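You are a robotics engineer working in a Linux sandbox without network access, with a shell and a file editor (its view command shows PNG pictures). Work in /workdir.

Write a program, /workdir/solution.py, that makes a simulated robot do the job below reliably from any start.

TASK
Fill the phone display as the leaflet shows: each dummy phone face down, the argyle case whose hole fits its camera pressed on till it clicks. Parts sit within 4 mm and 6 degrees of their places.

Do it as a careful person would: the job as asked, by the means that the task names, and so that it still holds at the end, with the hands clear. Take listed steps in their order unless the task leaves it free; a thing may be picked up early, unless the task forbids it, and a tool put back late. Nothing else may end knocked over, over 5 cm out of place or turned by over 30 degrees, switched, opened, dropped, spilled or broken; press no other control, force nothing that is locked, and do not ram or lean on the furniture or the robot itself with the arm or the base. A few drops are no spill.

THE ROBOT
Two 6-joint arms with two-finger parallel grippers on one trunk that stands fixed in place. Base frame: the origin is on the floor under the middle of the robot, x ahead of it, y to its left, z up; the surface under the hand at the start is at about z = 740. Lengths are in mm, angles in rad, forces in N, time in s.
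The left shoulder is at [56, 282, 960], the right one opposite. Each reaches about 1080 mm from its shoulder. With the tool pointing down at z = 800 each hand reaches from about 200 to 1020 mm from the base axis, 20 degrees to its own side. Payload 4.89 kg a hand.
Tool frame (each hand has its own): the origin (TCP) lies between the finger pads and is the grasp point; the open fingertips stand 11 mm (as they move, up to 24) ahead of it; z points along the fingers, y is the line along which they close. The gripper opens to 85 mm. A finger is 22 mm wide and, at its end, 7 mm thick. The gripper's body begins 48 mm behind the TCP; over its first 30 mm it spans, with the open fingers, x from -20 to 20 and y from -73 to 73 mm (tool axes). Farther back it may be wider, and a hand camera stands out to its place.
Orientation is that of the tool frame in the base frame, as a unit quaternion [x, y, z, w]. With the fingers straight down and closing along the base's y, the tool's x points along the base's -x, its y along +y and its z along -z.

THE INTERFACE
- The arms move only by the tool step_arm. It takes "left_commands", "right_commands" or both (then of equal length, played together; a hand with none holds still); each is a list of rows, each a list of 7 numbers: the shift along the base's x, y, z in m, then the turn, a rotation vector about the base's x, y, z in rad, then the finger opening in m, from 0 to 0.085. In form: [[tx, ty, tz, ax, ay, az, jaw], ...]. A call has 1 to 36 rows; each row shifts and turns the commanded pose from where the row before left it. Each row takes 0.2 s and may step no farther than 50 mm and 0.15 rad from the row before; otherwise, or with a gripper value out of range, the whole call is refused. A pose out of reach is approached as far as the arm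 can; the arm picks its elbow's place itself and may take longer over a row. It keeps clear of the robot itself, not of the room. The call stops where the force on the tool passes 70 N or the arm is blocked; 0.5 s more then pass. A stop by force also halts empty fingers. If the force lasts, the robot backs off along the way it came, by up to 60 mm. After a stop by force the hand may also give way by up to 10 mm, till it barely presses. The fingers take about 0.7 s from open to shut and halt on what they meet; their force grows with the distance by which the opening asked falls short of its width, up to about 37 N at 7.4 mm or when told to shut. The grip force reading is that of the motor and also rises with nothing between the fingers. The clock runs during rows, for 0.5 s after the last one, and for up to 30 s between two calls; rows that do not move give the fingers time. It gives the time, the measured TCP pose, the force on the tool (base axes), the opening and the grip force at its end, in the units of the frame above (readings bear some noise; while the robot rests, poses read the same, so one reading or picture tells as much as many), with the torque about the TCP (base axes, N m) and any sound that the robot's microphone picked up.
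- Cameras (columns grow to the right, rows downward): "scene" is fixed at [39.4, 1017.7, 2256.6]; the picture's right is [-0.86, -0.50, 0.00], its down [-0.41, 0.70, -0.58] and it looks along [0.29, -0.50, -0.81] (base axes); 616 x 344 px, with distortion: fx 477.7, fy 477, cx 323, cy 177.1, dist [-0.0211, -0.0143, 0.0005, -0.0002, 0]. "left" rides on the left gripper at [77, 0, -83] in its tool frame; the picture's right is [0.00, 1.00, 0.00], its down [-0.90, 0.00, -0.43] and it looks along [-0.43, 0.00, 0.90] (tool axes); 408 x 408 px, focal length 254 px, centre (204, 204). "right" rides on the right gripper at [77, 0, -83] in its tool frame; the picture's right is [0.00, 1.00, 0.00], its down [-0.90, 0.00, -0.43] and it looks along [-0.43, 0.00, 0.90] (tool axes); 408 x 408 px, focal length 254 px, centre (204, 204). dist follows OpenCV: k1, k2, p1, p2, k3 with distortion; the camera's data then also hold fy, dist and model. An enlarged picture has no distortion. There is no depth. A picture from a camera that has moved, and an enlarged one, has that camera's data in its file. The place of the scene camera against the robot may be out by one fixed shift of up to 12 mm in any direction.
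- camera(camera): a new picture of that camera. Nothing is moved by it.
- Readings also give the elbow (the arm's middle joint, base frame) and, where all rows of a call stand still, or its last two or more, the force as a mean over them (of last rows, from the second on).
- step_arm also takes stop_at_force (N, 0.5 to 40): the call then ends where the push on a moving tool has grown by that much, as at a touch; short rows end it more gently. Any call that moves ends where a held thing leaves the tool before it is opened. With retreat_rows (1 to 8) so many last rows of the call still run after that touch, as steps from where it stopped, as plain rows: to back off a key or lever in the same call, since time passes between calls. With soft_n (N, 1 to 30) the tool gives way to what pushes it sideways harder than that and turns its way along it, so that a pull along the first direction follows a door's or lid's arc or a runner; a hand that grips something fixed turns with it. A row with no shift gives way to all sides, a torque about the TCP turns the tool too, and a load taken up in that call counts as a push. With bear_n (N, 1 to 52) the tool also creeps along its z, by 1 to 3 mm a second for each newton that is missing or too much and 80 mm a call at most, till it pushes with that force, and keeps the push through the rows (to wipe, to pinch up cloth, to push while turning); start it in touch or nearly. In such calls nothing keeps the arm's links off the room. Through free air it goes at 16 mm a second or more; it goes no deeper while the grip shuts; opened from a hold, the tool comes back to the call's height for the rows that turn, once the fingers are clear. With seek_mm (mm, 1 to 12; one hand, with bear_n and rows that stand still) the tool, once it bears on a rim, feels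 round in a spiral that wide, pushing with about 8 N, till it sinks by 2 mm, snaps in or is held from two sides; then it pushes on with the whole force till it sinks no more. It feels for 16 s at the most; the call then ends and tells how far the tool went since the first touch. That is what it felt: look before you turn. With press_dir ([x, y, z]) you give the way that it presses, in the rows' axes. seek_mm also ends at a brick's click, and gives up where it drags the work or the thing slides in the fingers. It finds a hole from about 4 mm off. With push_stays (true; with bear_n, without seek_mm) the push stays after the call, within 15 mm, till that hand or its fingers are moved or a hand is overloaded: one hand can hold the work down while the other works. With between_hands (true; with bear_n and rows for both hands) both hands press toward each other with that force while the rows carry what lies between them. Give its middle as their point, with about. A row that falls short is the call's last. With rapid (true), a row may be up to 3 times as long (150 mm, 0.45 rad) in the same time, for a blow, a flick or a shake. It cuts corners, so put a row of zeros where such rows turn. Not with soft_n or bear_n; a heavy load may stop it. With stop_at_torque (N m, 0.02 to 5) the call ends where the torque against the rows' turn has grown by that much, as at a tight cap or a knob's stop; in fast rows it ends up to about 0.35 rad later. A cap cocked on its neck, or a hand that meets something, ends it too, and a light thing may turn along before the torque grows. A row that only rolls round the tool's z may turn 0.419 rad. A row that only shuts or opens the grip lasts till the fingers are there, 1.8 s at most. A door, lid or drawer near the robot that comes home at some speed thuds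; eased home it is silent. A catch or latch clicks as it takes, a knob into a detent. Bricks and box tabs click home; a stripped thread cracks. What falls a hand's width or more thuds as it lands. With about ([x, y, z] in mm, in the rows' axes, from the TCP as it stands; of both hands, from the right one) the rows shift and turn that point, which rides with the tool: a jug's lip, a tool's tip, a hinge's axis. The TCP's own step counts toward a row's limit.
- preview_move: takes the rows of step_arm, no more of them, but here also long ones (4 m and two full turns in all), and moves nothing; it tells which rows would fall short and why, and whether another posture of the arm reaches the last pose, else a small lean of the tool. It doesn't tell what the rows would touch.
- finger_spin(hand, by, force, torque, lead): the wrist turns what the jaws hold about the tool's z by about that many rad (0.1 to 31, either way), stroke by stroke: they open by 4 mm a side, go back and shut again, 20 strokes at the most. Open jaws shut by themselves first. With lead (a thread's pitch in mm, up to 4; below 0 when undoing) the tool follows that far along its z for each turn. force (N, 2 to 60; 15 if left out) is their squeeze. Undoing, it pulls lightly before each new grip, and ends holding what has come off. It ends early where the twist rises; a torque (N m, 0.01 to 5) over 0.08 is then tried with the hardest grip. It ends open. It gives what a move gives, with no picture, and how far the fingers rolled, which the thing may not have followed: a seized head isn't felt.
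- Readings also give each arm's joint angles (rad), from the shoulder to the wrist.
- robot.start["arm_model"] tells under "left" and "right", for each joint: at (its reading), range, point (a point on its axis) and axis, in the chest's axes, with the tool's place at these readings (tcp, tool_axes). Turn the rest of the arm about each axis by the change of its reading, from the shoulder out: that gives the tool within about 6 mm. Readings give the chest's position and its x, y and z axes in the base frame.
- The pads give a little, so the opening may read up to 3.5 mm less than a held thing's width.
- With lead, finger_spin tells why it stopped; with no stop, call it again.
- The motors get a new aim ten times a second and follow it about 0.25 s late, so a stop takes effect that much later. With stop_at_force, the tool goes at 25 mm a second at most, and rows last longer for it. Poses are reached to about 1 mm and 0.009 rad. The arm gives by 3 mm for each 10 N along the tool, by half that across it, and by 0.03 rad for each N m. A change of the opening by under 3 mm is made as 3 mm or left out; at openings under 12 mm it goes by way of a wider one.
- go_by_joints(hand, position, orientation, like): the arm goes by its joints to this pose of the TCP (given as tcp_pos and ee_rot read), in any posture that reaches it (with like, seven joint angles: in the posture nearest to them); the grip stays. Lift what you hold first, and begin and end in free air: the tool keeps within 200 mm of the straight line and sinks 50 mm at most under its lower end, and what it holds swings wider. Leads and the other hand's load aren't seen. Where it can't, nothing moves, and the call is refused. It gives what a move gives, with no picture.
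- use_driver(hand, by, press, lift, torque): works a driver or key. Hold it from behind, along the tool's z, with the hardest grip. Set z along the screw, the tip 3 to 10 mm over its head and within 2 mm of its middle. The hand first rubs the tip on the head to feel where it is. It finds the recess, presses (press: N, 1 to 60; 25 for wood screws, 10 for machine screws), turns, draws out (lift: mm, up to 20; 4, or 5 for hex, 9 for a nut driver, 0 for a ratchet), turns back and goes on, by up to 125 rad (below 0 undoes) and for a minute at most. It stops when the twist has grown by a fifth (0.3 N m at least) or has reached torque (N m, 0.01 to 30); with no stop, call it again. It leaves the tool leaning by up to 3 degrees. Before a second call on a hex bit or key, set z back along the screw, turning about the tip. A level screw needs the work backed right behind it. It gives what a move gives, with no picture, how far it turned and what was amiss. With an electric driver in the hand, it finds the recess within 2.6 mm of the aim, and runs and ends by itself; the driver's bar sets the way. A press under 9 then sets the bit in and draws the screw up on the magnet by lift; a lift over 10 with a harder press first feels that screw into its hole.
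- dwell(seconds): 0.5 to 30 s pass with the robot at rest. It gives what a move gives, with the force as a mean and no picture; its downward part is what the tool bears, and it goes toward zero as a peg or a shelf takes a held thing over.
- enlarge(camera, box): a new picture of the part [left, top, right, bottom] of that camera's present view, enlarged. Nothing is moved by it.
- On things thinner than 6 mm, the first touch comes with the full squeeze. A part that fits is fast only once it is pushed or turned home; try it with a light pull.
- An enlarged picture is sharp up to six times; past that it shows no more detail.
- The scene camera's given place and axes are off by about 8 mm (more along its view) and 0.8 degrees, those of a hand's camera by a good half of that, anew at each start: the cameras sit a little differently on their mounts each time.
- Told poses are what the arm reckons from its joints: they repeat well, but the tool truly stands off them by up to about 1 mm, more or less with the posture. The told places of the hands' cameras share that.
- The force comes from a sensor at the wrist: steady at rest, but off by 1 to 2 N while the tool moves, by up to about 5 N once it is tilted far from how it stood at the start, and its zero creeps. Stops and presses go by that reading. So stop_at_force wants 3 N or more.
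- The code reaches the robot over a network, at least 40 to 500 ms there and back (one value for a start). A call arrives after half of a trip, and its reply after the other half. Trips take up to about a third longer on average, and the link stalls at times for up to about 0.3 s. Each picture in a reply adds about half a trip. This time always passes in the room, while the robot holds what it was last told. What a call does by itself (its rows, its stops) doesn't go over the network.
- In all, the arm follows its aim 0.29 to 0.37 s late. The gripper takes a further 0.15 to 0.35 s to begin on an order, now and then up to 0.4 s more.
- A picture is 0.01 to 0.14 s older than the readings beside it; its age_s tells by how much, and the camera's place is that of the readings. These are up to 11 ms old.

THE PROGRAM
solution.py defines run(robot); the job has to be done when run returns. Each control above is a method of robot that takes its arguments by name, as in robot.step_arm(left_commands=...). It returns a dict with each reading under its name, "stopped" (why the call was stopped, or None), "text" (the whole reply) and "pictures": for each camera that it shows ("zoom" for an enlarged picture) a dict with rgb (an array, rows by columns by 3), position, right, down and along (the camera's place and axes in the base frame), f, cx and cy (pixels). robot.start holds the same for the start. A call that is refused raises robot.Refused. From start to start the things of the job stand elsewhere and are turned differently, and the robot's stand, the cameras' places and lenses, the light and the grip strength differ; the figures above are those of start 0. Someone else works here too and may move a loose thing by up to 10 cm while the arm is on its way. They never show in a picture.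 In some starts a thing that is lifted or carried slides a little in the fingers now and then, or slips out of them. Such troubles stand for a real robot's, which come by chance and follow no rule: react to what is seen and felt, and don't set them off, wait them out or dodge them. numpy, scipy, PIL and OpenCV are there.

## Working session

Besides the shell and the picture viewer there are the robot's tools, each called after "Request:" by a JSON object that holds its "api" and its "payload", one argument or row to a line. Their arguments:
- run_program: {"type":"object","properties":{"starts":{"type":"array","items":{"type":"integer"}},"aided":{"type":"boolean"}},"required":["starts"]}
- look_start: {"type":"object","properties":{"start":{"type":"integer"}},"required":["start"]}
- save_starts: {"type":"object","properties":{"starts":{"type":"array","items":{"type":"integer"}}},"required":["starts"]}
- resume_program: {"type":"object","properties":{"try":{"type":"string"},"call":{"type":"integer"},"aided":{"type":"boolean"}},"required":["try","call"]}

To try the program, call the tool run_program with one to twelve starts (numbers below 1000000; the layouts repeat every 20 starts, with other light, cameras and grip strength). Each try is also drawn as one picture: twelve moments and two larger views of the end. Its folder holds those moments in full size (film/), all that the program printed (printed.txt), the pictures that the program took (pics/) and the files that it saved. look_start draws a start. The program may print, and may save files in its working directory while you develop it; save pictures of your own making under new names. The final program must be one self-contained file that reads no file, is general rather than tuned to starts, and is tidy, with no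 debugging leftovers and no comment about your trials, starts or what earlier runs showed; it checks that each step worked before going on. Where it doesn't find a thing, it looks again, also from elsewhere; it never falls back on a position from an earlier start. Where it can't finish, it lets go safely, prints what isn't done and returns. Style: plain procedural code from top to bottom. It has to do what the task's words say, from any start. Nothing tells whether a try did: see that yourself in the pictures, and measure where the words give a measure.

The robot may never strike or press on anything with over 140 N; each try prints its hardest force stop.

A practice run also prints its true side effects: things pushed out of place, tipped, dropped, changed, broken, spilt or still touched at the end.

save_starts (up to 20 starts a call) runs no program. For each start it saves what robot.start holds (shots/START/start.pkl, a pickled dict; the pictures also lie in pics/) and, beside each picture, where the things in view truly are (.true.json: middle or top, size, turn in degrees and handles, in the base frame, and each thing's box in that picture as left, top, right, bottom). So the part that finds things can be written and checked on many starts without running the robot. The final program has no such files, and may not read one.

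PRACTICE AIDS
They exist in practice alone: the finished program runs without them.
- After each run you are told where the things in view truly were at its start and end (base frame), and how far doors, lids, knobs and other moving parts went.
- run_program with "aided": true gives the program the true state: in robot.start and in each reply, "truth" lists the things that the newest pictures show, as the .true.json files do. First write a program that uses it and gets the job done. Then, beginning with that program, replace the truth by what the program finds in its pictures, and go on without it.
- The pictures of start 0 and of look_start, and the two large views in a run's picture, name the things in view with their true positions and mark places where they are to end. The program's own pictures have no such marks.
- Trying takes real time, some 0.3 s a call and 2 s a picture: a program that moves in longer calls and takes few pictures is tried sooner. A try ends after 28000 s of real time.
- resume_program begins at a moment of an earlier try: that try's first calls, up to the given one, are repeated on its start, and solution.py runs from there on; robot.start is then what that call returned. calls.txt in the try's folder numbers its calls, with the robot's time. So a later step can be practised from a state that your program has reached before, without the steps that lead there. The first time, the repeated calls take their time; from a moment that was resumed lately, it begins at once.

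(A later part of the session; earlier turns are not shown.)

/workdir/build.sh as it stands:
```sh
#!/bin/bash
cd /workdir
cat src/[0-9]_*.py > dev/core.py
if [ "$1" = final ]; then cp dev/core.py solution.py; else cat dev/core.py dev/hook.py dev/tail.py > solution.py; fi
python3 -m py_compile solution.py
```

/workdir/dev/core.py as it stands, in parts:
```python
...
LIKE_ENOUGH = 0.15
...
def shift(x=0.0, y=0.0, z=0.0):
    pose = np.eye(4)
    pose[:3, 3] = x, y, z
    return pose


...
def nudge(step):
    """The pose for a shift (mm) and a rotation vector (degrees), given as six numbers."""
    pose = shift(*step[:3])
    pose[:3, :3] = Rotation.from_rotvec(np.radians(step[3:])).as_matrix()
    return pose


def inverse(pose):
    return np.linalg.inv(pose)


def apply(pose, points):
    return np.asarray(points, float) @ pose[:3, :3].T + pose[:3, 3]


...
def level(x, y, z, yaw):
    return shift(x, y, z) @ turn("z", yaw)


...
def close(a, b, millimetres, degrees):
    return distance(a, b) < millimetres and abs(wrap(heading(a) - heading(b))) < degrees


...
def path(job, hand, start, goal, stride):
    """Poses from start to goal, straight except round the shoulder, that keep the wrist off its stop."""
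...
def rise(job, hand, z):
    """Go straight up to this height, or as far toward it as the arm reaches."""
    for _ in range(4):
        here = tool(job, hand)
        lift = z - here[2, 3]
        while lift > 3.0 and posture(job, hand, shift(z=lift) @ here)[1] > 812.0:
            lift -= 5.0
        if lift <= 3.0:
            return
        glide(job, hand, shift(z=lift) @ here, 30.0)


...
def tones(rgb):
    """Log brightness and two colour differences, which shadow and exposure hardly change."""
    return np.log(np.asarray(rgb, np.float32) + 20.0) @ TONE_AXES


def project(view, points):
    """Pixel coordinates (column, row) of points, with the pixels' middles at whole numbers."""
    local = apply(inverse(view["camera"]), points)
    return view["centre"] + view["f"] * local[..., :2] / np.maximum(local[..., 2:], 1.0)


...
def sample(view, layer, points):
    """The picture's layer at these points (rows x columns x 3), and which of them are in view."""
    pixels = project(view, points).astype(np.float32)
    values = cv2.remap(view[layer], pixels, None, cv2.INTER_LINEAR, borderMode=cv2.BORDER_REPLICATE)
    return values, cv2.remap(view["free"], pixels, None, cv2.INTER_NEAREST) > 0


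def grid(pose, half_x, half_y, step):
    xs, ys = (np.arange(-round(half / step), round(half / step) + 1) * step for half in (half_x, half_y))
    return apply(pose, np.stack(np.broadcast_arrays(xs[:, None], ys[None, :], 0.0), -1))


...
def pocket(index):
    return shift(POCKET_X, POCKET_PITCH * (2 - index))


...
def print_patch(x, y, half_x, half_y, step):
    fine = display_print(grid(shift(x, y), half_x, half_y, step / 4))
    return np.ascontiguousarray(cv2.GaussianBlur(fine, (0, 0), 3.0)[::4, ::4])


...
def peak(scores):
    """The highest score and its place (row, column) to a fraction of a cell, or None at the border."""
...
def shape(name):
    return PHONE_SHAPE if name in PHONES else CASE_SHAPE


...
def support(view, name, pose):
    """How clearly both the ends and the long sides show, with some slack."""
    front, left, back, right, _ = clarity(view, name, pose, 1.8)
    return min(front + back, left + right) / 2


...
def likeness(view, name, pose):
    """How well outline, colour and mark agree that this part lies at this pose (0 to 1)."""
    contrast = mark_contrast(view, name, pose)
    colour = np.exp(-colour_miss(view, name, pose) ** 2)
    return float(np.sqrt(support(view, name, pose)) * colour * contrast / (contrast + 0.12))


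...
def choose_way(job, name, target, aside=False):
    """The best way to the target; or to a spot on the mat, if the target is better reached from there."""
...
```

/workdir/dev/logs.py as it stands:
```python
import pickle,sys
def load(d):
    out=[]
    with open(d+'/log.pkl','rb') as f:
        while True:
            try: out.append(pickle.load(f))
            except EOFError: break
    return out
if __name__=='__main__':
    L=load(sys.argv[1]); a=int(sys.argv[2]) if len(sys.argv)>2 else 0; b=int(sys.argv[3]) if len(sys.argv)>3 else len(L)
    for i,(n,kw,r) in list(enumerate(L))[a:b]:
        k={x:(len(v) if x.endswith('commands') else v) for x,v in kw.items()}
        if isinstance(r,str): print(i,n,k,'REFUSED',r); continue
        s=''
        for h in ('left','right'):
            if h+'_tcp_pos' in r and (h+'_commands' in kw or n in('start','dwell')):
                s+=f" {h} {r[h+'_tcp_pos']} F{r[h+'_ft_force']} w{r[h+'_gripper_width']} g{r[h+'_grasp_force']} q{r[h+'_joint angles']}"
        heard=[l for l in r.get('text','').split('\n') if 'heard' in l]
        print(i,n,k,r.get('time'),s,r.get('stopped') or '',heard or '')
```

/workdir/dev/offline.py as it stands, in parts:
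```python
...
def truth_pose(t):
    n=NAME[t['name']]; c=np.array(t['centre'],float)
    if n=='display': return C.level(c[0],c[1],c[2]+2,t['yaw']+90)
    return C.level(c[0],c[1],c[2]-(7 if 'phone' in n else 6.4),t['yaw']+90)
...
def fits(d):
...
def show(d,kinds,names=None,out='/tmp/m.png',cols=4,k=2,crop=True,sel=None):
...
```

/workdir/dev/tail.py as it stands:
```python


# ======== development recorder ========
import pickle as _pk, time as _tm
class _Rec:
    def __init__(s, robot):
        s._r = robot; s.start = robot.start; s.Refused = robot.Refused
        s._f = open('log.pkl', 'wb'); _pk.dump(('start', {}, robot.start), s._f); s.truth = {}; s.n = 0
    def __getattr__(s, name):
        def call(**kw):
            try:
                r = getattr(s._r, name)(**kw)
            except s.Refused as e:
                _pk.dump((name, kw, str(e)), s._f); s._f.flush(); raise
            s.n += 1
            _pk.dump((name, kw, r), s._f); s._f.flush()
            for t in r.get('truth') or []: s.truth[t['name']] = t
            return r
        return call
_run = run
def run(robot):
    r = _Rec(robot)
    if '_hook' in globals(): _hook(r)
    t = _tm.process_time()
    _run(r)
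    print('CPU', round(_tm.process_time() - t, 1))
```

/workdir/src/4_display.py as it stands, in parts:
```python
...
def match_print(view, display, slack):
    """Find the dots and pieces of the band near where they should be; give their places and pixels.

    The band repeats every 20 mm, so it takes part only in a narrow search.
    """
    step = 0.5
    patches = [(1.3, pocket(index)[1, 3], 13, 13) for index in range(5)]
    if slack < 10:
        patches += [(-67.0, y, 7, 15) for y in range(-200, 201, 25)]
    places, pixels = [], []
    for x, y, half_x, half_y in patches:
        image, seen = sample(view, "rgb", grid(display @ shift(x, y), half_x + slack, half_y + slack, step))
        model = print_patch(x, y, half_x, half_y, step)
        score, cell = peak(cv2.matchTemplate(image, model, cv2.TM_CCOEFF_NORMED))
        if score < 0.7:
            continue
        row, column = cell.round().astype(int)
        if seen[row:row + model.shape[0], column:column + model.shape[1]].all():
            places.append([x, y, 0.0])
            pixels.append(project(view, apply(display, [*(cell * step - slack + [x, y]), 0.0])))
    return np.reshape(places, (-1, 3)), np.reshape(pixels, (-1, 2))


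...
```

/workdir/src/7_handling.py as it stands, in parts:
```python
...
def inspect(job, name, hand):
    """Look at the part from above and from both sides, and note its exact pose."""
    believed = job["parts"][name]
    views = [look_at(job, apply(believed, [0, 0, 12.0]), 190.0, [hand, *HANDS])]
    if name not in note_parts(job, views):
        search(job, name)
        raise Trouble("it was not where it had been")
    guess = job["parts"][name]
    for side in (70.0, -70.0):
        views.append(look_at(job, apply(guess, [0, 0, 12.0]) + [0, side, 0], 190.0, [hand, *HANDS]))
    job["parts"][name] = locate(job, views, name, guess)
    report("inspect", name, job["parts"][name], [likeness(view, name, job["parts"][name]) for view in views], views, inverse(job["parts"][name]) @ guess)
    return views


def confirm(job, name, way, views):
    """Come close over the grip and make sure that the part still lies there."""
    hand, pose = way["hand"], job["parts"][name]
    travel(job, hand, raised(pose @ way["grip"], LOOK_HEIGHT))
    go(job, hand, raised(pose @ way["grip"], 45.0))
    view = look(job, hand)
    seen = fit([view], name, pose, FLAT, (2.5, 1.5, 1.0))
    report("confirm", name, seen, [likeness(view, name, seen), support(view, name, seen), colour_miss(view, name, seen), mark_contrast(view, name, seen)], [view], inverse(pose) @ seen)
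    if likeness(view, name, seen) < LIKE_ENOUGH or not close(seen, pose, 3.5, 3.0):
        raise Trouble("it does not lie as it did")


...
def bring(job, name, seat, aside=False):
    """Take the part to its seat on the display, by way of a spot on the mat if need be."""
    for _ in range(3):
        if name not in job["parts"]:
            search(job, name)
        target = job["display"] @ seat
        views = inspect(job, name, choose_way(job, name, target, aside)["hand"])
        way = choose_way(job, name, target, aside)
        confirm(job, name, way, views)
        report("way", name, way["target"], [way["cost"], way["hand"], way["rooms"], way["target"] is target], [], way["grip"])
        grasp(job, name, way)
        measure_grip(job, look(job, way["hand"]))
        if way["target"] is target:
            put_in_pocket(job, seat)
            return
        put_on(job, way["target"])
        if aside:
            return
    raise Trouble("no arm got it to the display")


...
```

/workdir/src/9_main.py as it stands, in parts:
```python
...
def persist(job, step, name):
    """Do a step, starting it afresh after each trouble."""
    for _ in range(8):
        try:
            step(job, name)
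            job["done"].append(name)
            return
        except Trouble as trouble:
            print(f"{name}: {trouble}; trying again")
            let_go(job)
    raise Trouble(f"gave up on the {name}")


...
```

View /tmp/m.png

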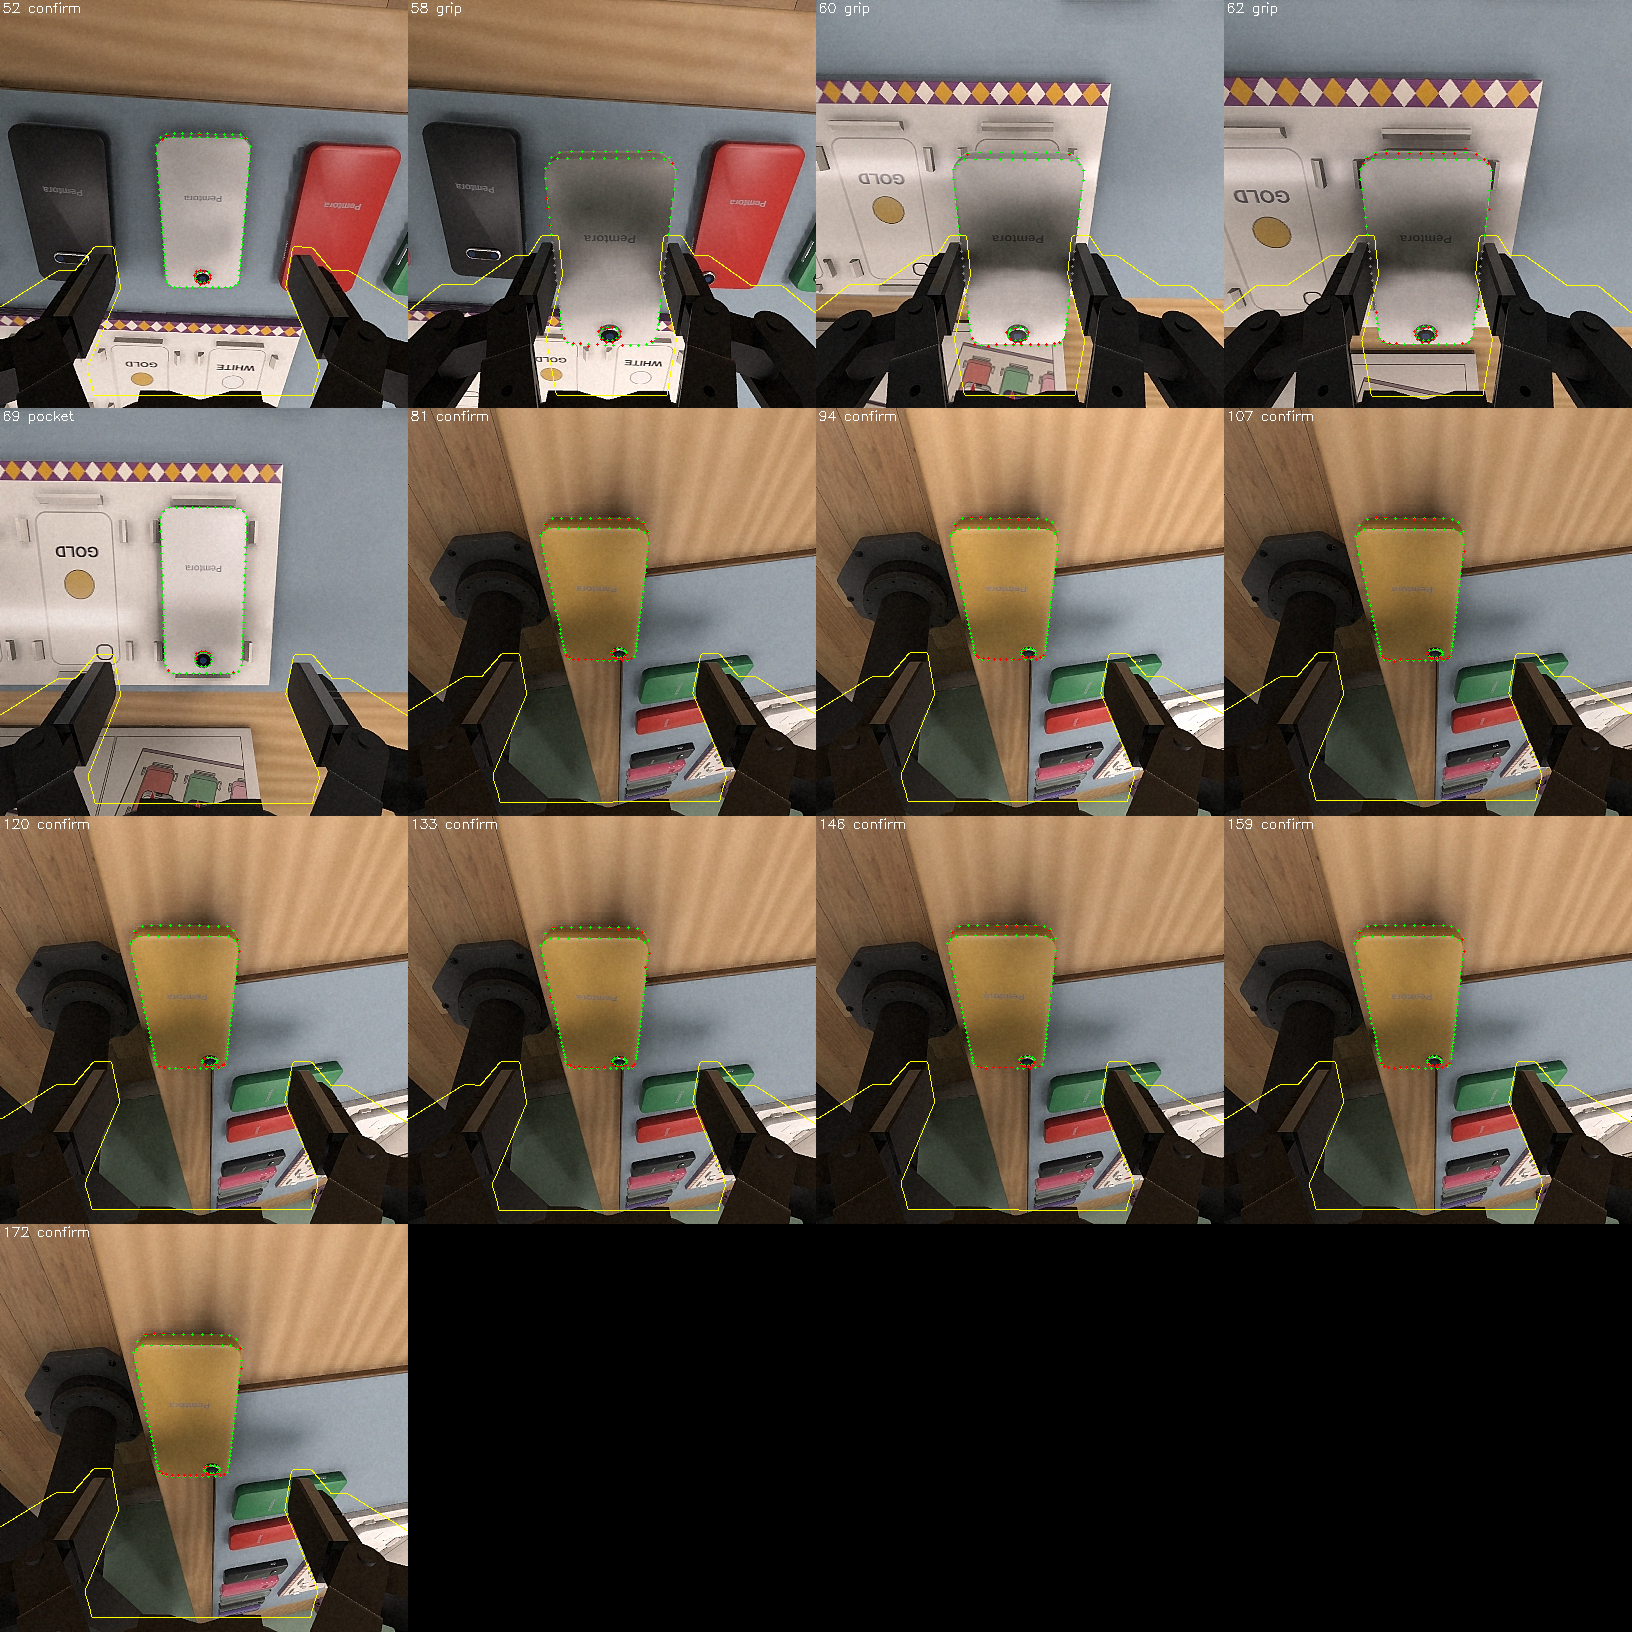

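```bash
cd /workdir && python3 - <<'E'
import re
p='src/7_handling.py'; s=open(p).read()
s=s.replace("def confirm(job, name, way, views):","def confirm(job, name, way):")
s=s.replace("if likeness(view, name, seen) < LIKE_ENOUGH or not close(seen, pose, 3.5, 3.0):","if support(view, name, seen) < 0.2 or not close(seen, pose, 3.5, 3.0):")
s=s.replace("""        views = inspect(job, name, choose_way(job, name, target, aside)["hand"])""","""        inspect(job, name, choose_way(job, name, target, aside)["hand"])""")
s=s.replace("confirm(job, name, way, views)","confirm(job, name, way)")
s=s.replace("""inverse(job["parts"][name]) @ guess)
    return views
""","""inverse(job["parts"][name]) @ guess)
""")
open(p,'w').write(s)
p='src/9_main.py'; s=open(p).read()
s=s.replace("for _ in range(8):","for _ in range(4):")
open(p,'w').write(s)
E
./build.sh
```

```text
(no output)
```

Request:
{"api": "run_program", "payload": {
  "starts": [9],
  "aided": true
}}

```text
start 9: the program crashed; ended at 332 s after 186 calls; force stops 0; side effects: none; picture: runs/015_start9/film.png
truly, at the start (base frame, mm): white dummy phone middle [403.0, 247.0, 755.0], turned -87.0 degrees; gold dummy phone middle [313.0, 539.0, 752.0], turned 179.0 degrees; black dummy phone middle [403.0, 161.0, 755.0], turned -92.0 degrees; green dummy phone middle [403.0, 419.0, 755.0], turned -93.0 degrees; red dummy phone middle [403.0, 333.0, 755.0], turned -89.0 degrees; small grey argyle case middle [403.0, -103.0, 754.0], turned -87.0 degrees; small blue argyle case middle [382.0, -310.0, 754.0], turned 165.0 degrees; small pink argyle case middle [403.0, 69.0, 754.0], turned -92.0 degrees; small purple argyle case middle [403.0, -189.0, 754.0], turned -91.0 degrees; small clear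 argyle case middle [403.0, -17.0, 754.0], turned -88.0 degrees; leaflet middle [790.0, 115.0, 873.0], turned -90.0 degrees; phone display middle [573.0, 115.0, 755.0], turned -90.0 degrees; phone work mat middle [495.0, 115.0, 744.0], turned -90.0 degrees; purple t-shirt middle [818.0, -468.0, 784.0], its own corners (two of the hem, then the upper outer ends) [[912.0, -460.0, 743.0], [808.0, -487.0, 742.0], [899.0, -339.0, 752.0], [887.0, -527.0, 741.0]], the middle of its top edge [708.0, -436.0, 744.0], 12% lying open
truly, at the end (base frame, mm): white dummy phone middle [580.0, 285.0, 764.0], turned -90.0 degrees; gold dummy phone middle [314.0, 539.0, 752.0], turned 179.0 degrees; black dummy phone middle [403.0, 161.0, 755.0], turned -92.0 degrees; green dummy phone middle [403.0, 419.0, 755.0], turned -93.0 degrees; red dummy phone middle [403.0, 333.0, 755.0], turned -89.0 degrees; small grey argyle case middle [403.0, -103.0, 754.0], turned -87.0 degrees; small blue argyle case middle [382.0, -310.0, 754.0], turned 165.0 degrees; small pink argyle case middle [403.0, 69.0, 754.0], turned -92.0 degrees; small purple argyle case middle [403.0, -189.0, 754.0], turned -91.0 degrees; small clear argyle case middle [403.0, -17.0, 754.0], turned -88.0 degrees
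d phone   (579.4 199.3 757.6) h-0.1 s0.0 rel(-6.9 0.0 25.1 0.0 160.0 0.0) 46.84 left [26. 26.] True
#145 grip    gold phone   (314.4 539.4 798.0) h-91.6 s10.6 err(0.1 0.4 -0.1) dh0.4 T11 rel(0.1 -0.2 0.1 0.1 0.3 0.2) 0.67 0.67 0.58 [0.23 0.8  0.65 0.79 0.3 ]
#147 grip    gold phone   (578.5 199.0 798.0) h-0.1 s0.2 err(-0.5 -0.0 0.0) dh-0.1 T0 rel(-1.1 -0.2 0.2 -0.0 0.1 -0.1) 0.67 0.67 0.60 [0.46 0.76 0.58 0.77 0.18]
#147 display display      (571.9 114.5 757.8) h-0.1 s0.0 err(-1.1 -0.5 0.5) dh-0.1 T0 
#149 grip    gold phone   (579.4 199.4 768.0) h-0.2 s0.2 err(-0.7 -0.6 -0.0) dh-0.2 T0 rel(0.4 -0.3 -0.2 -0.0 -0.2 -0.0) 0.62 0.62 0.38 [0.11 0.72 0.52 0.7  0.52]
gold phone: the display is not where it was; trying again
#152 laid    gold phone   (314.7 539.2 745.1) h-91.5 s10.5 rel(0.0 0.1 0.4 -0.1 0.1 -0.1) True
#163 inspect gold phone   (315.1 538.7 745.1) h-91.5 s11.4 err(-0.3 -0.3 -0.1) dh-0.5 T11 rel(0.0 0.1 0.3 -0.1 0.8 -0.2) 0.60 0.55 0.69
#167 confirm gold phone   (315.4 539.0 745.2) h-91.4 s11.4 err(0.0 0.0 0.0) dh-0.4 T11 rel(-0.3 0.3 0.1 0.0 0.0 0.0) 0.12 0.57 1.33 1.76
#167 way     gold phone   (579.0 199.4 757.8) h-0.1 s0.0 rel(-6.9 0.0 25.1 0.0 160.0 0.0) 47.75 left [26. 26.] True
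#175 grip    gold phone   (315.1 539.4 797.5) h-91.5 s11.1 err(-0.2 0.4 0.3) dh-0.5 T11 rel(-0.9 -0.4 -1.0 -0.1 -0.1 -0.1) 0.67 0.67 0.48 [0.13 0.75 0.63 0.78 0.51]
#177 grip    gold phone   (579.2 199.5 798.0) h-0.3 s0.5 err(-0.8 -0.5 0.0) dh-0.3 T0 rel(0.2 0.0 -0.4 -0.1 0.0 -0.1) 0.64 0.64 0.52 [0.25 0.73 0.46 0.76 0.45]
#177 display display      (572.3 114.6 757.6) h-0.1 s0.0 err(-0.7 -0.4 0.3) dh-0.1 T0 
#179 grip    gold phone   (579.7 199.4 767.9) h-0.2 s0.4 err(-0.2 -0.5 -0.1) dh-0.2 T1 rel(0.2 -0.3 0.3 0.0 -0.1 -0.0) 0.64 0.64 0.53 [0.26 0.72 0.53 0.73 0.42]
gold phone: the display is not where it was; trying again
#182 laid    gold phone   (315.1 539.1 744.8) h-91.3 s11.3 rel(-0.4 -0.0 -0.3 -0.1 0.2 0.1) True
Traceback (most recent call last):
  File "solution.py", line 1184, in run
    _run(r)
    ~~~~^^^
  File "solution.py", line 1134, in run
    persist(job, seat_phone, name)
    ~~~~~~~^^^^^^^^^^^^^^^^^^^^^^^
  File "solution.py", line 1125, in persist
    raise Trouble(f"gave up on the {name}")
<run_path>.Trouble: gave up on the gold phone
```

```bash
cd /workdir && sed -n 20,40p runs/015_start9/printed.txt && python3 -c "
import sys; sys.path.insert(0,'dev')
import offline as O
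O.show('runs/015_start9',['grip'],['gold phone'],'/tmp/m.png',3,1,False,sel=[175,177,179])
"; python3 dev/logs.py runs/015_start9 76 92 | cut -c1-260
```

```text
#62 display display      (572.4 114.3 757.3) h-0.1 s0.0 err(-0.6 -0.7 0.1) dh-0.1 T0 
#66 laid    white phone  (579.5 284.2 757.1) h0.1 s0.4 rel(0.0 -0.2 -0.2 -0.0 0.4 0.2) True
#71 pocket  white phone  (579.8 284.7 757.0) h-0.3 s0.0 err(-0.2 -0.3 0.0) dh-0.3 T0 rel(0.3 0.2 -0.7 -0.0 -0.0 -0.2) 0.69 0.65 0.28 1.52
#79 inspect gold phone   (314.0 538.5 744.9) h-91.1 s10.4 err(-0.2 -0.4 -0.3) dh-0.1 T11 rel(0.1 -0.4 -0.1 -5.5 0.9 -0.2) 0.61 0.54 0.71
#83 confirm gold phone   (314.1 538.8 744.9) h-91.1 s10.5 err(-0.1 -0.2 -0.3) dh-0.1 T11 rel(-0.3 0.1 -0.0 0.0 -0.0 -0.0) 0.12 0.56 1.32 1.60
#83 way     gold phone   (579.4 199.5 757.7) h-0.1 s0.0 rel(-6.9 0.0 25.1 0.0 160.0 0.0) 47.08 left [26. 26.] True
#89 grip    gold phone   (313.7 538.7 797.7) h-91.2 s10.7 err(0.4 -0.3 -0.4) dh-0.2 T10 rel(-0.5 -0.2 -0.3 0.1 0.1 -0.2) 0.69 0.69 0.57 [0.24 0.77 0.66 0.79 0.4 ]
#91 grip    gold phone   (579.2 199.1 797.9) h-0.1 s0.3 err(-0.9 -0.9 -0.1) dh-0.1 T0 rel(-0.4 -0.5 -0.4 -0.0 -0.0 0.0) 0.62 0.62 0.45 [0.17 0.73 0.49 0.74 0.42]
#91 display display      (572.2 114.3 757.6) h-0.1 s0.0 err(-0.8 -0.7 0.4) dh-0.1 T0 
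#93 grip    gold phone   (579.8 199.4 768.2) h-0.1 s0.0 err(-0.3 -0.6 -0.8) dh-0.1 T0 rel(0.4 0.3 -0.1 0.0 -0.0 -0.0) 0.63 0.63 0.40 [0.11 0.72 0.52 0.71 0.57]
gold phone: the display is not where it was; trying again
#96 laid    gold phone   (314.2 538.7 744.9) h-91.1 s10.5 rel(-0.2 0.1 0.0 0.0 0.1 -0.0) True
#107 inspect gold phone   (314.1 538.6 744.8) h-91.2 s11.2 err(-0.3 -0.3 -0.3) dh-0.2 T11 rel(0.0 -0.5 -0.2 -5.9 1.4 -0.2) 0.61 0.55 0.71
#111 confirm gold phone   (314.2 538.9 744.9) h-91.1 s11.2 err(-0.1 -0.0 -0.2) dh-0.1 T11 rel(-0.3 0.1 0.1 -0.0 0.0 0.1) 0.11 0.52 1.34 1.65
#111 way     gold phone   (579.4 199.3 757.6) h-0.1 s0.0 rel(-6.9 0.0 25.1 0.0 160.0 0.0) 47.64 left [26. 26.] True
#117 grip    gold phone   (313.7 538.9 798.1) h-91.3 s11.0 err(-0.6 -0.0 -0.0) dh-0.3 T10 rel(0.0 -0.4 0.5 -0.2 0.3 0.0) 0.72 0.72 0.60 [0.39 0.77 0.66 0.8  0.37]
#119 grip    gold phone   (578.4 198.8 797.6) h0.1 s0.1 err(-0.6 -1.2 -0.4) dh0.1 T1 rel(-0.9 -0.1 -0.3 -0.2 0.0 -0.1) 0.66 0.66 0.49 [0.17 0.73 0.57 0.75 0.5 ]
#119 display display      (572.2 114.3 757.6) h-0.1 s0.0 err(-0.8 -0.7 0.3) dh-0.1 T0 
#121 grip    gold phone   (579.5 200.0 768.7) h-0.4 s0.1 err(-0.5 -0.0 -0.3) dh-0.4 T1 rel(0.3 0.0 -0.1 -0.0 -0.0 0.1) 0.64 0.64 0.48 [0.18 0.73 0.51 0.71 0.53]
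gold phone: the display is not where it was; trying again
#124 laid    gold phone   (314.4 539.6 745.0) h-91.3 s11.2 rel(-1.0 0.3 0.1 -0.0 -0.1 -0.1) True
76 step_arm {'left_commands': 3} 146.6  left [368.2, 608.9, 848.0] F[-0.6, -0.7, -0.3] w85.2 g0.1 q[-0.81, 0.049, 0.0, 2.335, 2.218, 1.742, -0.787]  
77 camera {'camera': 'left'} None   
78 step_arm {'left_commands': 7} 149.0  left [368.3, 468.5, 848.1] F[-0.5, 0.2, -0.2] w85.2 g0.1 q[-0.504, -0.068, 0.0, 2.435, 2.157, 1.684, -0.497]  
79 camera {'camera': 'left'} None   
80 preview_move {'left_commands': 22} None   
81 step_arm {'left_commands': 19} 154.5  left [309.6, 544.5, 879.8] F[0.6, -1.5, -1.4] w85.2 g0.0 q[-1.255, -0.368, 0.0, 2.548, 1.885, 1.3, -2.915]  
82 step_arm {'left_commands': 3} 155.9  left [309.5, 545.4, 814.6] F[-0.2, -1.1, -0.4] w85.2 g0.0 q[-1.246, -0.157, 0.0, 2.651, 2.201, 1.309, -2.911]  
83 camera {'camera': 'left'} None   
84 step_arm {'left_commands': 2} 158.0  left [304.3, 557.9, 801.8] F[-0.5, -1.2, -0.5] w70.0 g0.0 q[-1.286, -0.091, 0.0, 2.653, 2.257, 1.312, -2.953]  
85 step_arm {'left_commands': 2} 159.2  left [306.4, 551.6, 784.2] F[-0.3, -0.6, 0.1] w70.0 g0.1 q[-1.274, -0.023, 0.0, 2.688, 2.368, 1.306, -2.936]  
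86 step_arm {'left_commands': 8, 'stop_at_force': 5.0} 161.6  left [309.7, 545.7, 769.8] F[0.8, -0.1, -0.3] w70.0 g0.1 q[-1.257, 0.044, 0.0, 2.707, 2.463, 1.3, -2.918]  
87 step_arm {'left_commands': 2} 164.2  left [309.6, 545.6, 769.9] F[0.7, -0.5, -0.7] w54.0 g44.1 q[-1.257, 0.044, 0.0, 2.705, 2.457, 1.3, -2.918]  
88 step_arm {'left_commands': 7} 166.4  left [309.3, 545.2, 822.7] F[0.5, -1.2, -2.2] w54.0 g44.0 q[-1.257, -0.194, 0.0, 2.644, 2.157, 1.3, -2.918]  
89 camera {'camera': 'left'} None   
90 step_arm {'left_commands': 17} 171.0  left [573.1, 199.8, 823.6] F[0.8, 0.4, 0.0] w54.0 g44.5 q[0.192, 0.401, 0.0, 2.196, 2.944, 1.637, 0.183]  
91 camera {'camera': 'left'} None   
```

View /tmp/m.png

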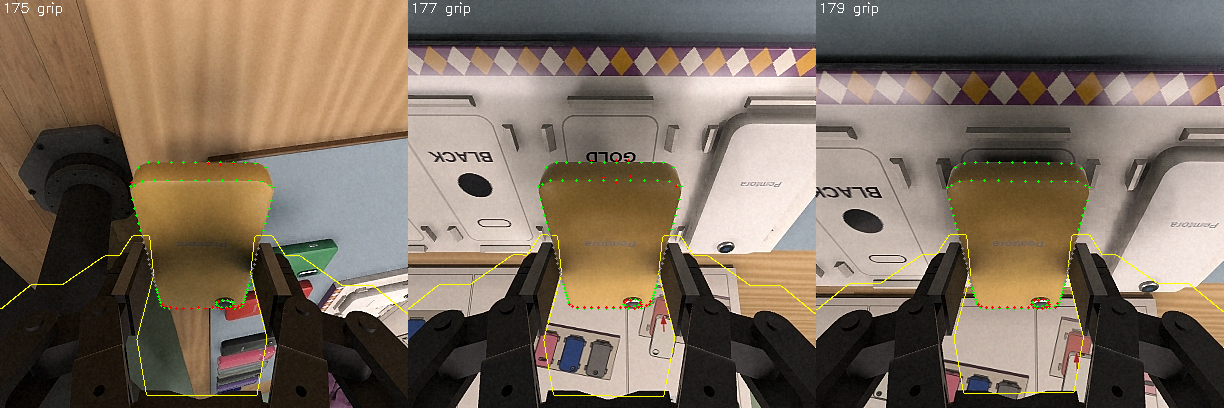

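```bash
cd /workdir && cat > /tmp/t4.py <<'E'
import sys; sys.path.insert(0,'dev')
import offline as O, core as C, numpy as np, cv2
F=O.fits('runs/015_start9')
disp=None
for r in F:
    if r['kind']=='display': disp=r['pose']
    if r['kind']=='grip' and r['n'] in (177,179,62):
        v=r['views'][0]
        step=.5;slack=7
        for hy in (15,10):
          s=''
          for y in np.arange(-200,201,12.5):
            image, seen = C.sample(v, "rgb", C.grid(disp @ C.shift(-67, y), 7 + slack, hy + slack, step))
            model = C.print_patch(-67, y, 7, hy, step)
            score, cell = C.peak(cv2.matchTemplate(image, model, cv2.TM_CCOEFF_NORMED))
            if seen.mean()>.5: s+=f" {y}:{score:.2f}"+(f"({cell[0]*step-slack:.1f},{cell[1]*step-slack:.1f})" if cell is not None else '')
          print(r['n'],hy,s)
E
python3 /tmp/t4.py
```

```text
62 15  87.5:0.74(0.1,0.1) 100.0:0.93(0.0,0.1) 112.5:0.93(0.0,0.1) 125.0:0.94(0.0,-0.0) 137.5:0.94(0.1,0.0) 150.0:0.94(0.0,-0.0) 162.5:0.93(0.1,-0.1) 175.0:0.92(0.0,-0.0) 187.5:0.91(0.0,-0.1) 200.0:0.92(0.0,-0.1)
62 10  87.5:0.87(0.1,0.1) 100.0:0.93(0.0,0.1) 112.5:0.93(0.0,0.1) 125.0:0.94(0.0,0.0) 137.5:0.95(0.1,-0.0) 150.0:0.95(0.1,-0.0) 162.5:0.93(0.0,0.0) 175.0:0.92(0.0,-0.1) 187.5:0.91(0.0,-0.1) 200.0:0.92(0.0,-0.2)
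177 15  0.0:0.75(0.5,0.2) 12.5:0.84(0.4,0.3) 25.0:0.83(0.4,0.3) 37.5:0.82(0.4,0.2) 50.0:0.72(0.4,0.2) 62.5:0.74(0.4,0.2) 75.0:0.83(0.4,0.2) 87.5:0.86(0.5,0.1) 100.0:0.77(0.4,0.2) 112.5:0.74(0.4,0.2) 125.0:0.82(0.5,0.1) 137.5:0.91(0.5,0.0) 150.0:0.93(0.5,0.1) 162.5:0.87(0.5,0.1) 175.0:0.68(0.5,0.4)
177 10  0.0:0.74(0.5,0.3) 12.5:0.84(0.4,0.3) 25.0:0.84(0.4,0.3) 37.5:0.81(0.4,0.2) 50.0:0.76(0.4,0.4) 62.5:0.86(0.4,0.1) 75.0:0.82(0.4,0.2) 87.5:0.88(0.5,0.1) 100.0:0.81(0.4,0.2) 112.5:0.90(0.5,0.1) 125.0:0.82(0.4,0.2) 137.5:0.91(0.5,0.1) 150.0:0.93(0.5,0.1) 162.5:0.94(0.6,0.1) 175.0:0.60(0.5,0.2)
179 15  12.5:0.44(0.2,-0.3) 25.0:0.51(0.2,-0.3) 37.5:0.39(0.1,-0.2) 50.0:0.23(0.0,-0.2) 62.5:0.43(0.1,-0.1) 75.0:0.88(0.0,-0.1) 87.5:0.89(0.0,-0.2) 100.0:0.82(0.1,-0.2) 112.5:0.43(0.1,-0.2) 125.0:0.37(0.0,-0.1) 137.5:0.61(0.0,-0.0) 150.0:0.64(0.1,0.0)
179 10  12.5:0.51(0.2,-0.4) 25.0:0.53(0.2,-0.3) 37.5:0.42(0.2,-0.3) 50.0:0.00 62.5:0.61(0.1,-0.1) 75.0:0.88(0.0,-0.2) 87.5:0.89(0.1,-0.2) 100.0:0.89(0.1,-0.1) 112.5:0.75(0.2,-0.5) 125.0:0.00 137.5:0.60(0.1,-0.1) 150.0:0.73(0.1,0.2)
```

```bash
cd /workdir && cat > /tmp/t4.py <<'E'
import sys; sys.path.insert(0,'dev')
import offline as O, core as C, numpy as np, cv2
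F=O.fits('runs/015_start9')
disp=None
def hp(im): 
    t=C.tones(im); return t-cv2.blur(t,(41,1),borderType=cv2.BORDER_REFLECT)
def hp2(im):
    t=C.tones(im); return np.ascontiguousarray(np.concatenate([np.gradient(t,axis=0),np.gradient(t,axis=1)],-1)[...,[0,2,3,5]])
for r in F:
    if r['kind']=='display': disp=r['pose']
    if r['kind']=='grip' and r['n'] in (177,179,62):
        v=r['views'][0]
        step=.5;slack=7
        for hy,fn in ((10,C.tones),(10,hp2)):
          s=''
          for y in np.arange(-200,201,12.5):
            image, seen = C.sample(v, "smooth", C.grid(disp @ C.shift(-67, y), 7 + slack, hy + slack, step))
            model = C.print_patch(-67, y, 7, hy, step)
            score, cell = C.peak(cv2.matchTemplate(fn(image), fn(model), cv2.TM_CCOEFF_NORMED))
            if seen.mean()>.5: s+=f" {y}:{score:.2f}"+(f"({cell[0]*step-slack:.1f},{cell[1]*step-slack:.1f})" if cell is not None else '')
          print(r['n'],hy,s)
E
python3 /tmp/t4.py
```

```text
62 10  87.5:0.95(0.1,0.1) 100.0:0.98(-0.0,0.1) 112.5:0.98(-0.0,0.0) 125.0:0.98(0.0,0.0) 137.5:0.98(0.0,-0.0) 150.0:0.98(0.0,-0.0) 162.5:0.98(0.0,-0.0) 175.0:0.98(0.0,-0.1) 187.5:0.98(0.0,-0.1) 200.0:0.98(0.0,-0.1)
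62 10  87.5:0.85(0.0,0.1) 100.0:0.88(0.0,0.1) 112.5:0.88(0.0,0.0) 125.0:0.88(0.0,0.0) 137.5:0.88(0.0,-0.0) 150.0:0.90(0.0,-0.0) 162.5:0.88(0.0,-0.0) 175.0:0.87(0.0,-0.1) 187.5:0.87(0.0,-0.1) 200.0:0.87(0.0,-0.1)
177 10  0.0:0.64(0.4,0.2) 12.5:0.84(0.4,0.3) 25.0:0.82(0.3,0.3) 37.5:0.81(0.4,0.2) 50.0:0.81(0.3,0.4) 62.5:0.90(0.3,0.2) 75.0:0.91(0.4,0.2) 87.5:0.98(0.5,0.1) 100.0:0.90(0.4,0.2) 112.5:0.92(0.4,0.0) 125.0:0.86(0.4,0.2) 137.5:0.90(0.4,0.0) 150.0:0.93(0.4,0.1) 162.5:0.94(0.5,0.0) 175.0:0.53(0.4,0.3)
177 10  0.0:0.56(0.6,0.2) 12.5:0.79(0.5,0.3) 25.0:0.78(0.5,0.3) 37.5:0.79(0.5,0.2) 50.0:0.79(0.5,0.2) 62.5:0.81(0.5,0.2) 75.0:0.78(0.5,0.2) 87.5:0.88(0.5,0.1) 100.0:0.84(0.5,0.1) 112.5:0.85(0.5,0.1) 125.0:0.81(0.5,0.1) 137.5:0.83(0.5,0.0) 150.0:0.84(0.5,0.1) 162.5:0.82(0.5,0.1) 175.0:0.60(0.6,0.0)
179 10  12.5:0.43(0.4,-0.5) 25.0:0.72(0.3,-0.3) 37.5:0.67(0.2,-0.3) 50.0:0.39(-0.0,-0.1) 62.5:0.82(0.2,-0.1) 75.0:0.95(0.1,-0.1) 87.5:0.97(0.1,-0.2) 100.0:0.96(0.1,-0.1) 112.5:0.87(0.2,-0.4) 125.0:0.49(0.0,0.3) 137.5:0.73(0.2,-0.1) 150.0:0.82(0.1,0.2)
179 10  12.5:0.38(0.4,-0.3) 25.0:0.64(0.3,-0.3) 37.5:0.63(0.2,-0.2) 50.0:0.60(0.2,-0.2) 62.5:0.79(0.1,-0.2) 75.0:0.87(0.1,-0.2) 87.5:0.89(0.0,-0.2) 100.0:0.89(0.1,-0.2) 112.5:0.82(0.1,-0.2) 125.0:0.64(0.1,-0.1) 137.5:0.69(0.1,-0.1) 150.0:0.75(0.0,-0.0)
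```

```bash
cd /workdir && cat > /tmp/t5.py <<'E'
import sys,glob; sys.path.insert(0,'dev')
import offline as O, core as C, numpy as np, cv2, time
from scipy.optimize import least_squares
def grad(im):
    t=C.tones(im)[...,::2]; return np.concatenate(np.gradient(t,axis=(0,1)),-1)
def mk(fn,thr,hy,sp,layer):
  def match_print(view, display, slack):
    step = 0.5
    patches = [(1.3, C.pocket(index)[1, 3], 13, 13) for index in range(5)]
    if slack < 10:
        patches += [(-67.0, y, 7, hy) for y in np.arange(-200, 201, sp)]
    places, pixels = [], []
    for x, y, half_x, half_y in patches:
        image, seen = C.sample(view, layer, C.grid(display @ C.shift(x, y), half_x + slack, half_y + slack, step))
        model = C.print_patch(x, y, half_x, half_y, step)
        score, cell = C.peak(cv2.matchTemplate(fn(image), fn(model), cv2.TM_CCOEFF_NORMED))
        if score < thr: continue
        row, column = cell.round().astype(int)
        if seen[row:row + model.shape[0], column:column + model.shape[1]].all():
            places.append([x, y, 0.0])
            pixels.append(C.project(view, C.apply(display, [*(cell * step - slack + [x, y]), 0.0])))
    return np.reshape(places, (-1, 3)), np.reshape(pixels, (-1, 2))
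  return match_print
V={'rgb':mk(lambda x:x,.7,15,25,'rgb'),'tones':mk(C.tones,.65,10,20,'rgb'),'grad':mk(grad,.5,10,20,'smooth')}
res={k:[] for k in V}
for d in sorted(glob.glob('runs/01[015]_*')):
    job,views,T=O.views(d)
    tp=O.truth_pose(T['display'])
    for hand in C.HANDS:
        vs=[v for v in views if v['hand']==hand][1:6]
        if len(vs)<5: continue
        s=f"{d} {hand:5s}"
        for k,mp in V.items():
            start=np.r_[np.zeros(6),tp[:3,3]+[5,-6,0],1.0]; spread=np.r_[5,5,5,.7,.7,.7,50,50,10,10]; best=start
            def misses(values):
                errors=[0.3*(values-start)/spread]
                for view,(places,pixels) in zip(vs,matches):
                    view["camera"]=view["told"]@C.nudge(values[:6])
                    errors.append((C.project(view,C.apply(C.level(*values[6:]),places))-pixels).ravel())
                return np.concatenate(errors)
            for slack in (30,6,3):
                matches=[mp(v,C.level(*best[6:]),slack) for v in vs]
                best=least_squares(misses,best,loss='cauchy',f_scale=max(.4,slack/10)).x
                err=abs(misses(best)[10:])
            e=best[6:9]-tp[:3,3]; res[k].append(np.r_[e,np.median(err)])
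            s+=f" | {k} {e.round(1)} n{sum(len(p) for p,_ in matches)} e{np.median(err):.2f}"
        print(s)
for k in res: print(k,np.mean(res[k],0).round(2),np.std(res[k],0).round(2))
E
python3 /tmp/t5.py
```

```text
runs/010_start1 left  | rgb [-0.4  0.5  1.2] n64 e0.07 | tones [-0.5  0.4  1.2] n79 e0.07 | grad [-0.4  0.5  1.2] n81 e0.08
runs/010_start1 right | rgb [ 0.4 -0.1  1.2] n67 e0.09 | tones [ 0.5 -0.1  1.2] n84 e0.09 | grad [ 0.5 -0.1  1.2] n84 e0.08
runs/010_start3 left  | rgb [-0.8 -0.3  0.2] n62 e0.09 | tones [-0.9 -0.3  0.3] n77 e0.10 | grad [-0.9 -0.3  0.3] n81 e0.09
runs/010_start3 right | rgb [0.6 0.5 0.5] n67 e0.06 | tones [0.5 0.5 0.6] n81 e0.06 | grad [0.5 0.5 0.6] n78 e0.05
runs/011_start0 left  | rgb [-0.1  0.7  0.1] n61 e0.07 | tones [-0.2  0.7  0.1] n75 e0.06 | grad [-0.1  0.7  0.1] n79 e0.05
runs/011_start0 right | rgb [0.4 0.  1.3] n66 e0.06 | tones [0.4 0.  1.3] n80 e0.06 | grad [0.4 0.1 1.2] n80 e0.06
runs/011_start10 left  | rgb [-0.5 -0.3  0.2] n63 e0.06 | tones [-0.6 -0.3  0.2] n81 e0.07 | grad [-0.5 -0.3  0.1] n83 e0.06
runs/011_start10 right | rgb [-0.7 -0.3  0.9] n67 e0.05 | tones [-0.6 -0.3  0.9] n82 e0.05 | grad [-0.6 -0.3  0.8] n82 e0.03
runs/011_start11 left  | rgb [ 0.4 -0.3  0.1] n63 e0.07 | tones [ 0.4 -0.3  0.1] n78 e0.05 | grad [ 0.4 -0.3  0.1] n81 e0.06
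runs/011_start11 right | rgb [ 0.2 -1.2  0.8] n67 e0.07 | tones [ 0.3 -1.3  0.8] n80 e0.07 | grad [ 0.2 -1.2  0.8] n80 e0.07
runs/011_start12 left  | rgb [1.  0.5 0.1] n65 e0.06 | tones [0.9 0.5 0.1] n82 e0.07 | grad [0.9 0.4 0.1] n85 e0.07
runs/011_start12 right | rgb [-0.  -0.3  1.5] n67 e0.06 | tones [-0.1 -0.2  1.5] n82 e0.07 | grad [-0.1 -0.2  1.5] n81 e0.06
runs/011_start2 left  | rgb [-1.4 -1.   0.7] n64 e0.06 | tones [-1.3 -0.9  0.7] n81 e0.06 | grad [-1.2 -0.9  0.7] n84 e0.05
runs/011_start2 right | rgb [-0.7 -0.5  1.4] n65 e0.08 | tones [-0.6 -0.5  1.5] n79 e0.08 | grad [-0.6 -0.5  1.5] n79 e0.07
runs/011_start4 left  | rgb [-1.   0.2  0.2] n62 e0.09 | tones [-1.1  0.2  0.3] n75 e0.10 | grad [-1.   0.3  0.2] n78 e0.07
runs/011_start4 right | rgb [ 0.1 -0.4 -0.2] n67 e0.10 | tones [ 0.  -0.4 -0.3] n82 e0.10 | grad [ 0.1 -0.4 -0.3] n82 e0.09
runs/011_start6 left  | rgb [ 0.2 -0.2  0.7] n64 e0.06 | tones [ 0.1 -0.2  0.7] n79 e0.06 | grad [ 0.2 -0.1  0.7] n82 e0.07
runs/011_start6 right | rgb [-0.1 -0.4  0.6] n67 e0.06 | tones [-0.2 -0.4  0.7] n82 e0.06 | grad [-0.1 -0.4  0.6] n82 e0.05
runs/011_start7 left  | rgb [-0.2 -0.4 -0.4] n68 e0.08 | tones [-0.2 -0.4 -0.4] n82 e0.08 | grad [-0.1 -0.4 -0.4] n85 e0.07
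runs/011_start7 right | rgb [-0.2 -0.3  1.6] n64 e0.10 | tones [-0.2 -0.3  1.6] n78 e0.11 | grad [-0.3 -0.2  1.6] n79 e0.11
runs/011_start8 left  | rgb [ 0.1 -0.5  0.4] n63 e0.05 | tones [ 0.  -0.5  0.4] n79 e0.04 | grad [ 0.1 -0.5  0.4] n81 e0.05
runs/011_start8 right | rgb [ 0.4 -1.1  0.7] n66 e0.08 | tones [ 0.5 -1.1  0.7] n80 e0.08 | grad [ 0.5 -1.1  0.6] n80 e0.08
runs/015_start9 left  | rgb [-0.7 -0.6  0.5] n65 e0.07 | tones [-0.8 -0.7  0.5] n79 e0.08 | grad [-0.7 -0.7  0.5] n83 e0.08
runs/015_start9 right | rgb [-1.5 -0.4  0.8] n67 e0.07 | tones [-1.4 -0.4  0.9] n83 e0.06 | grad [-1.4 -0.4  0.9] n82 e0.06
rgb [-0.19 -0.25  0.63  0.07] [0.61 0.48 0.53 0.01]
tones [-0.21 -0.26  0.64  0.07] [0.6  0.47 0.54 0.02]
grad [-0.17 -0.24  0.61  0.07] [0.58 0.47 0.54 0.02]
```

```bash
cd /workdir && python3 - <<'E'
p='src/4_display.py'; s=open(p).read()
s=s.replace('''def match_print(view''','''def relief(rgb):
    """The slopes of brightness and of blue against yellow, which glare and shadow hardly change."""
    return np.concatenate(np.gradient(tones(rgb)[..., ::2], axis=(0, 1)), -1)


def match_print(view''')
s=s.replace("patches += [(-67.0, y, 7, 15) for y in range(-200, 201, 25)]","patches += [(-67.0, y, 7, 10) for y in range(-195, 196, 15)]")
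s=s.replace('''image, seen = sample(view, "rgb", grid(display @ shift(x, y)''','''image, seen = sample(view, "smooth", grid(display @ shift(x, y)''')
s=s.replace('''peak(cv2.matchTemplate(image, model, cv2.TM_CCOEFF_NORMED))
        if score < 0.7:''','''peak(cv2.matchTemplate(relief(image), relief(model), cv2.TM_CCOEFF_NORMED))
        if score < 0.5:''')
open(p,'w').write(s)
E
./build.sh
```

```text
(no output)
```

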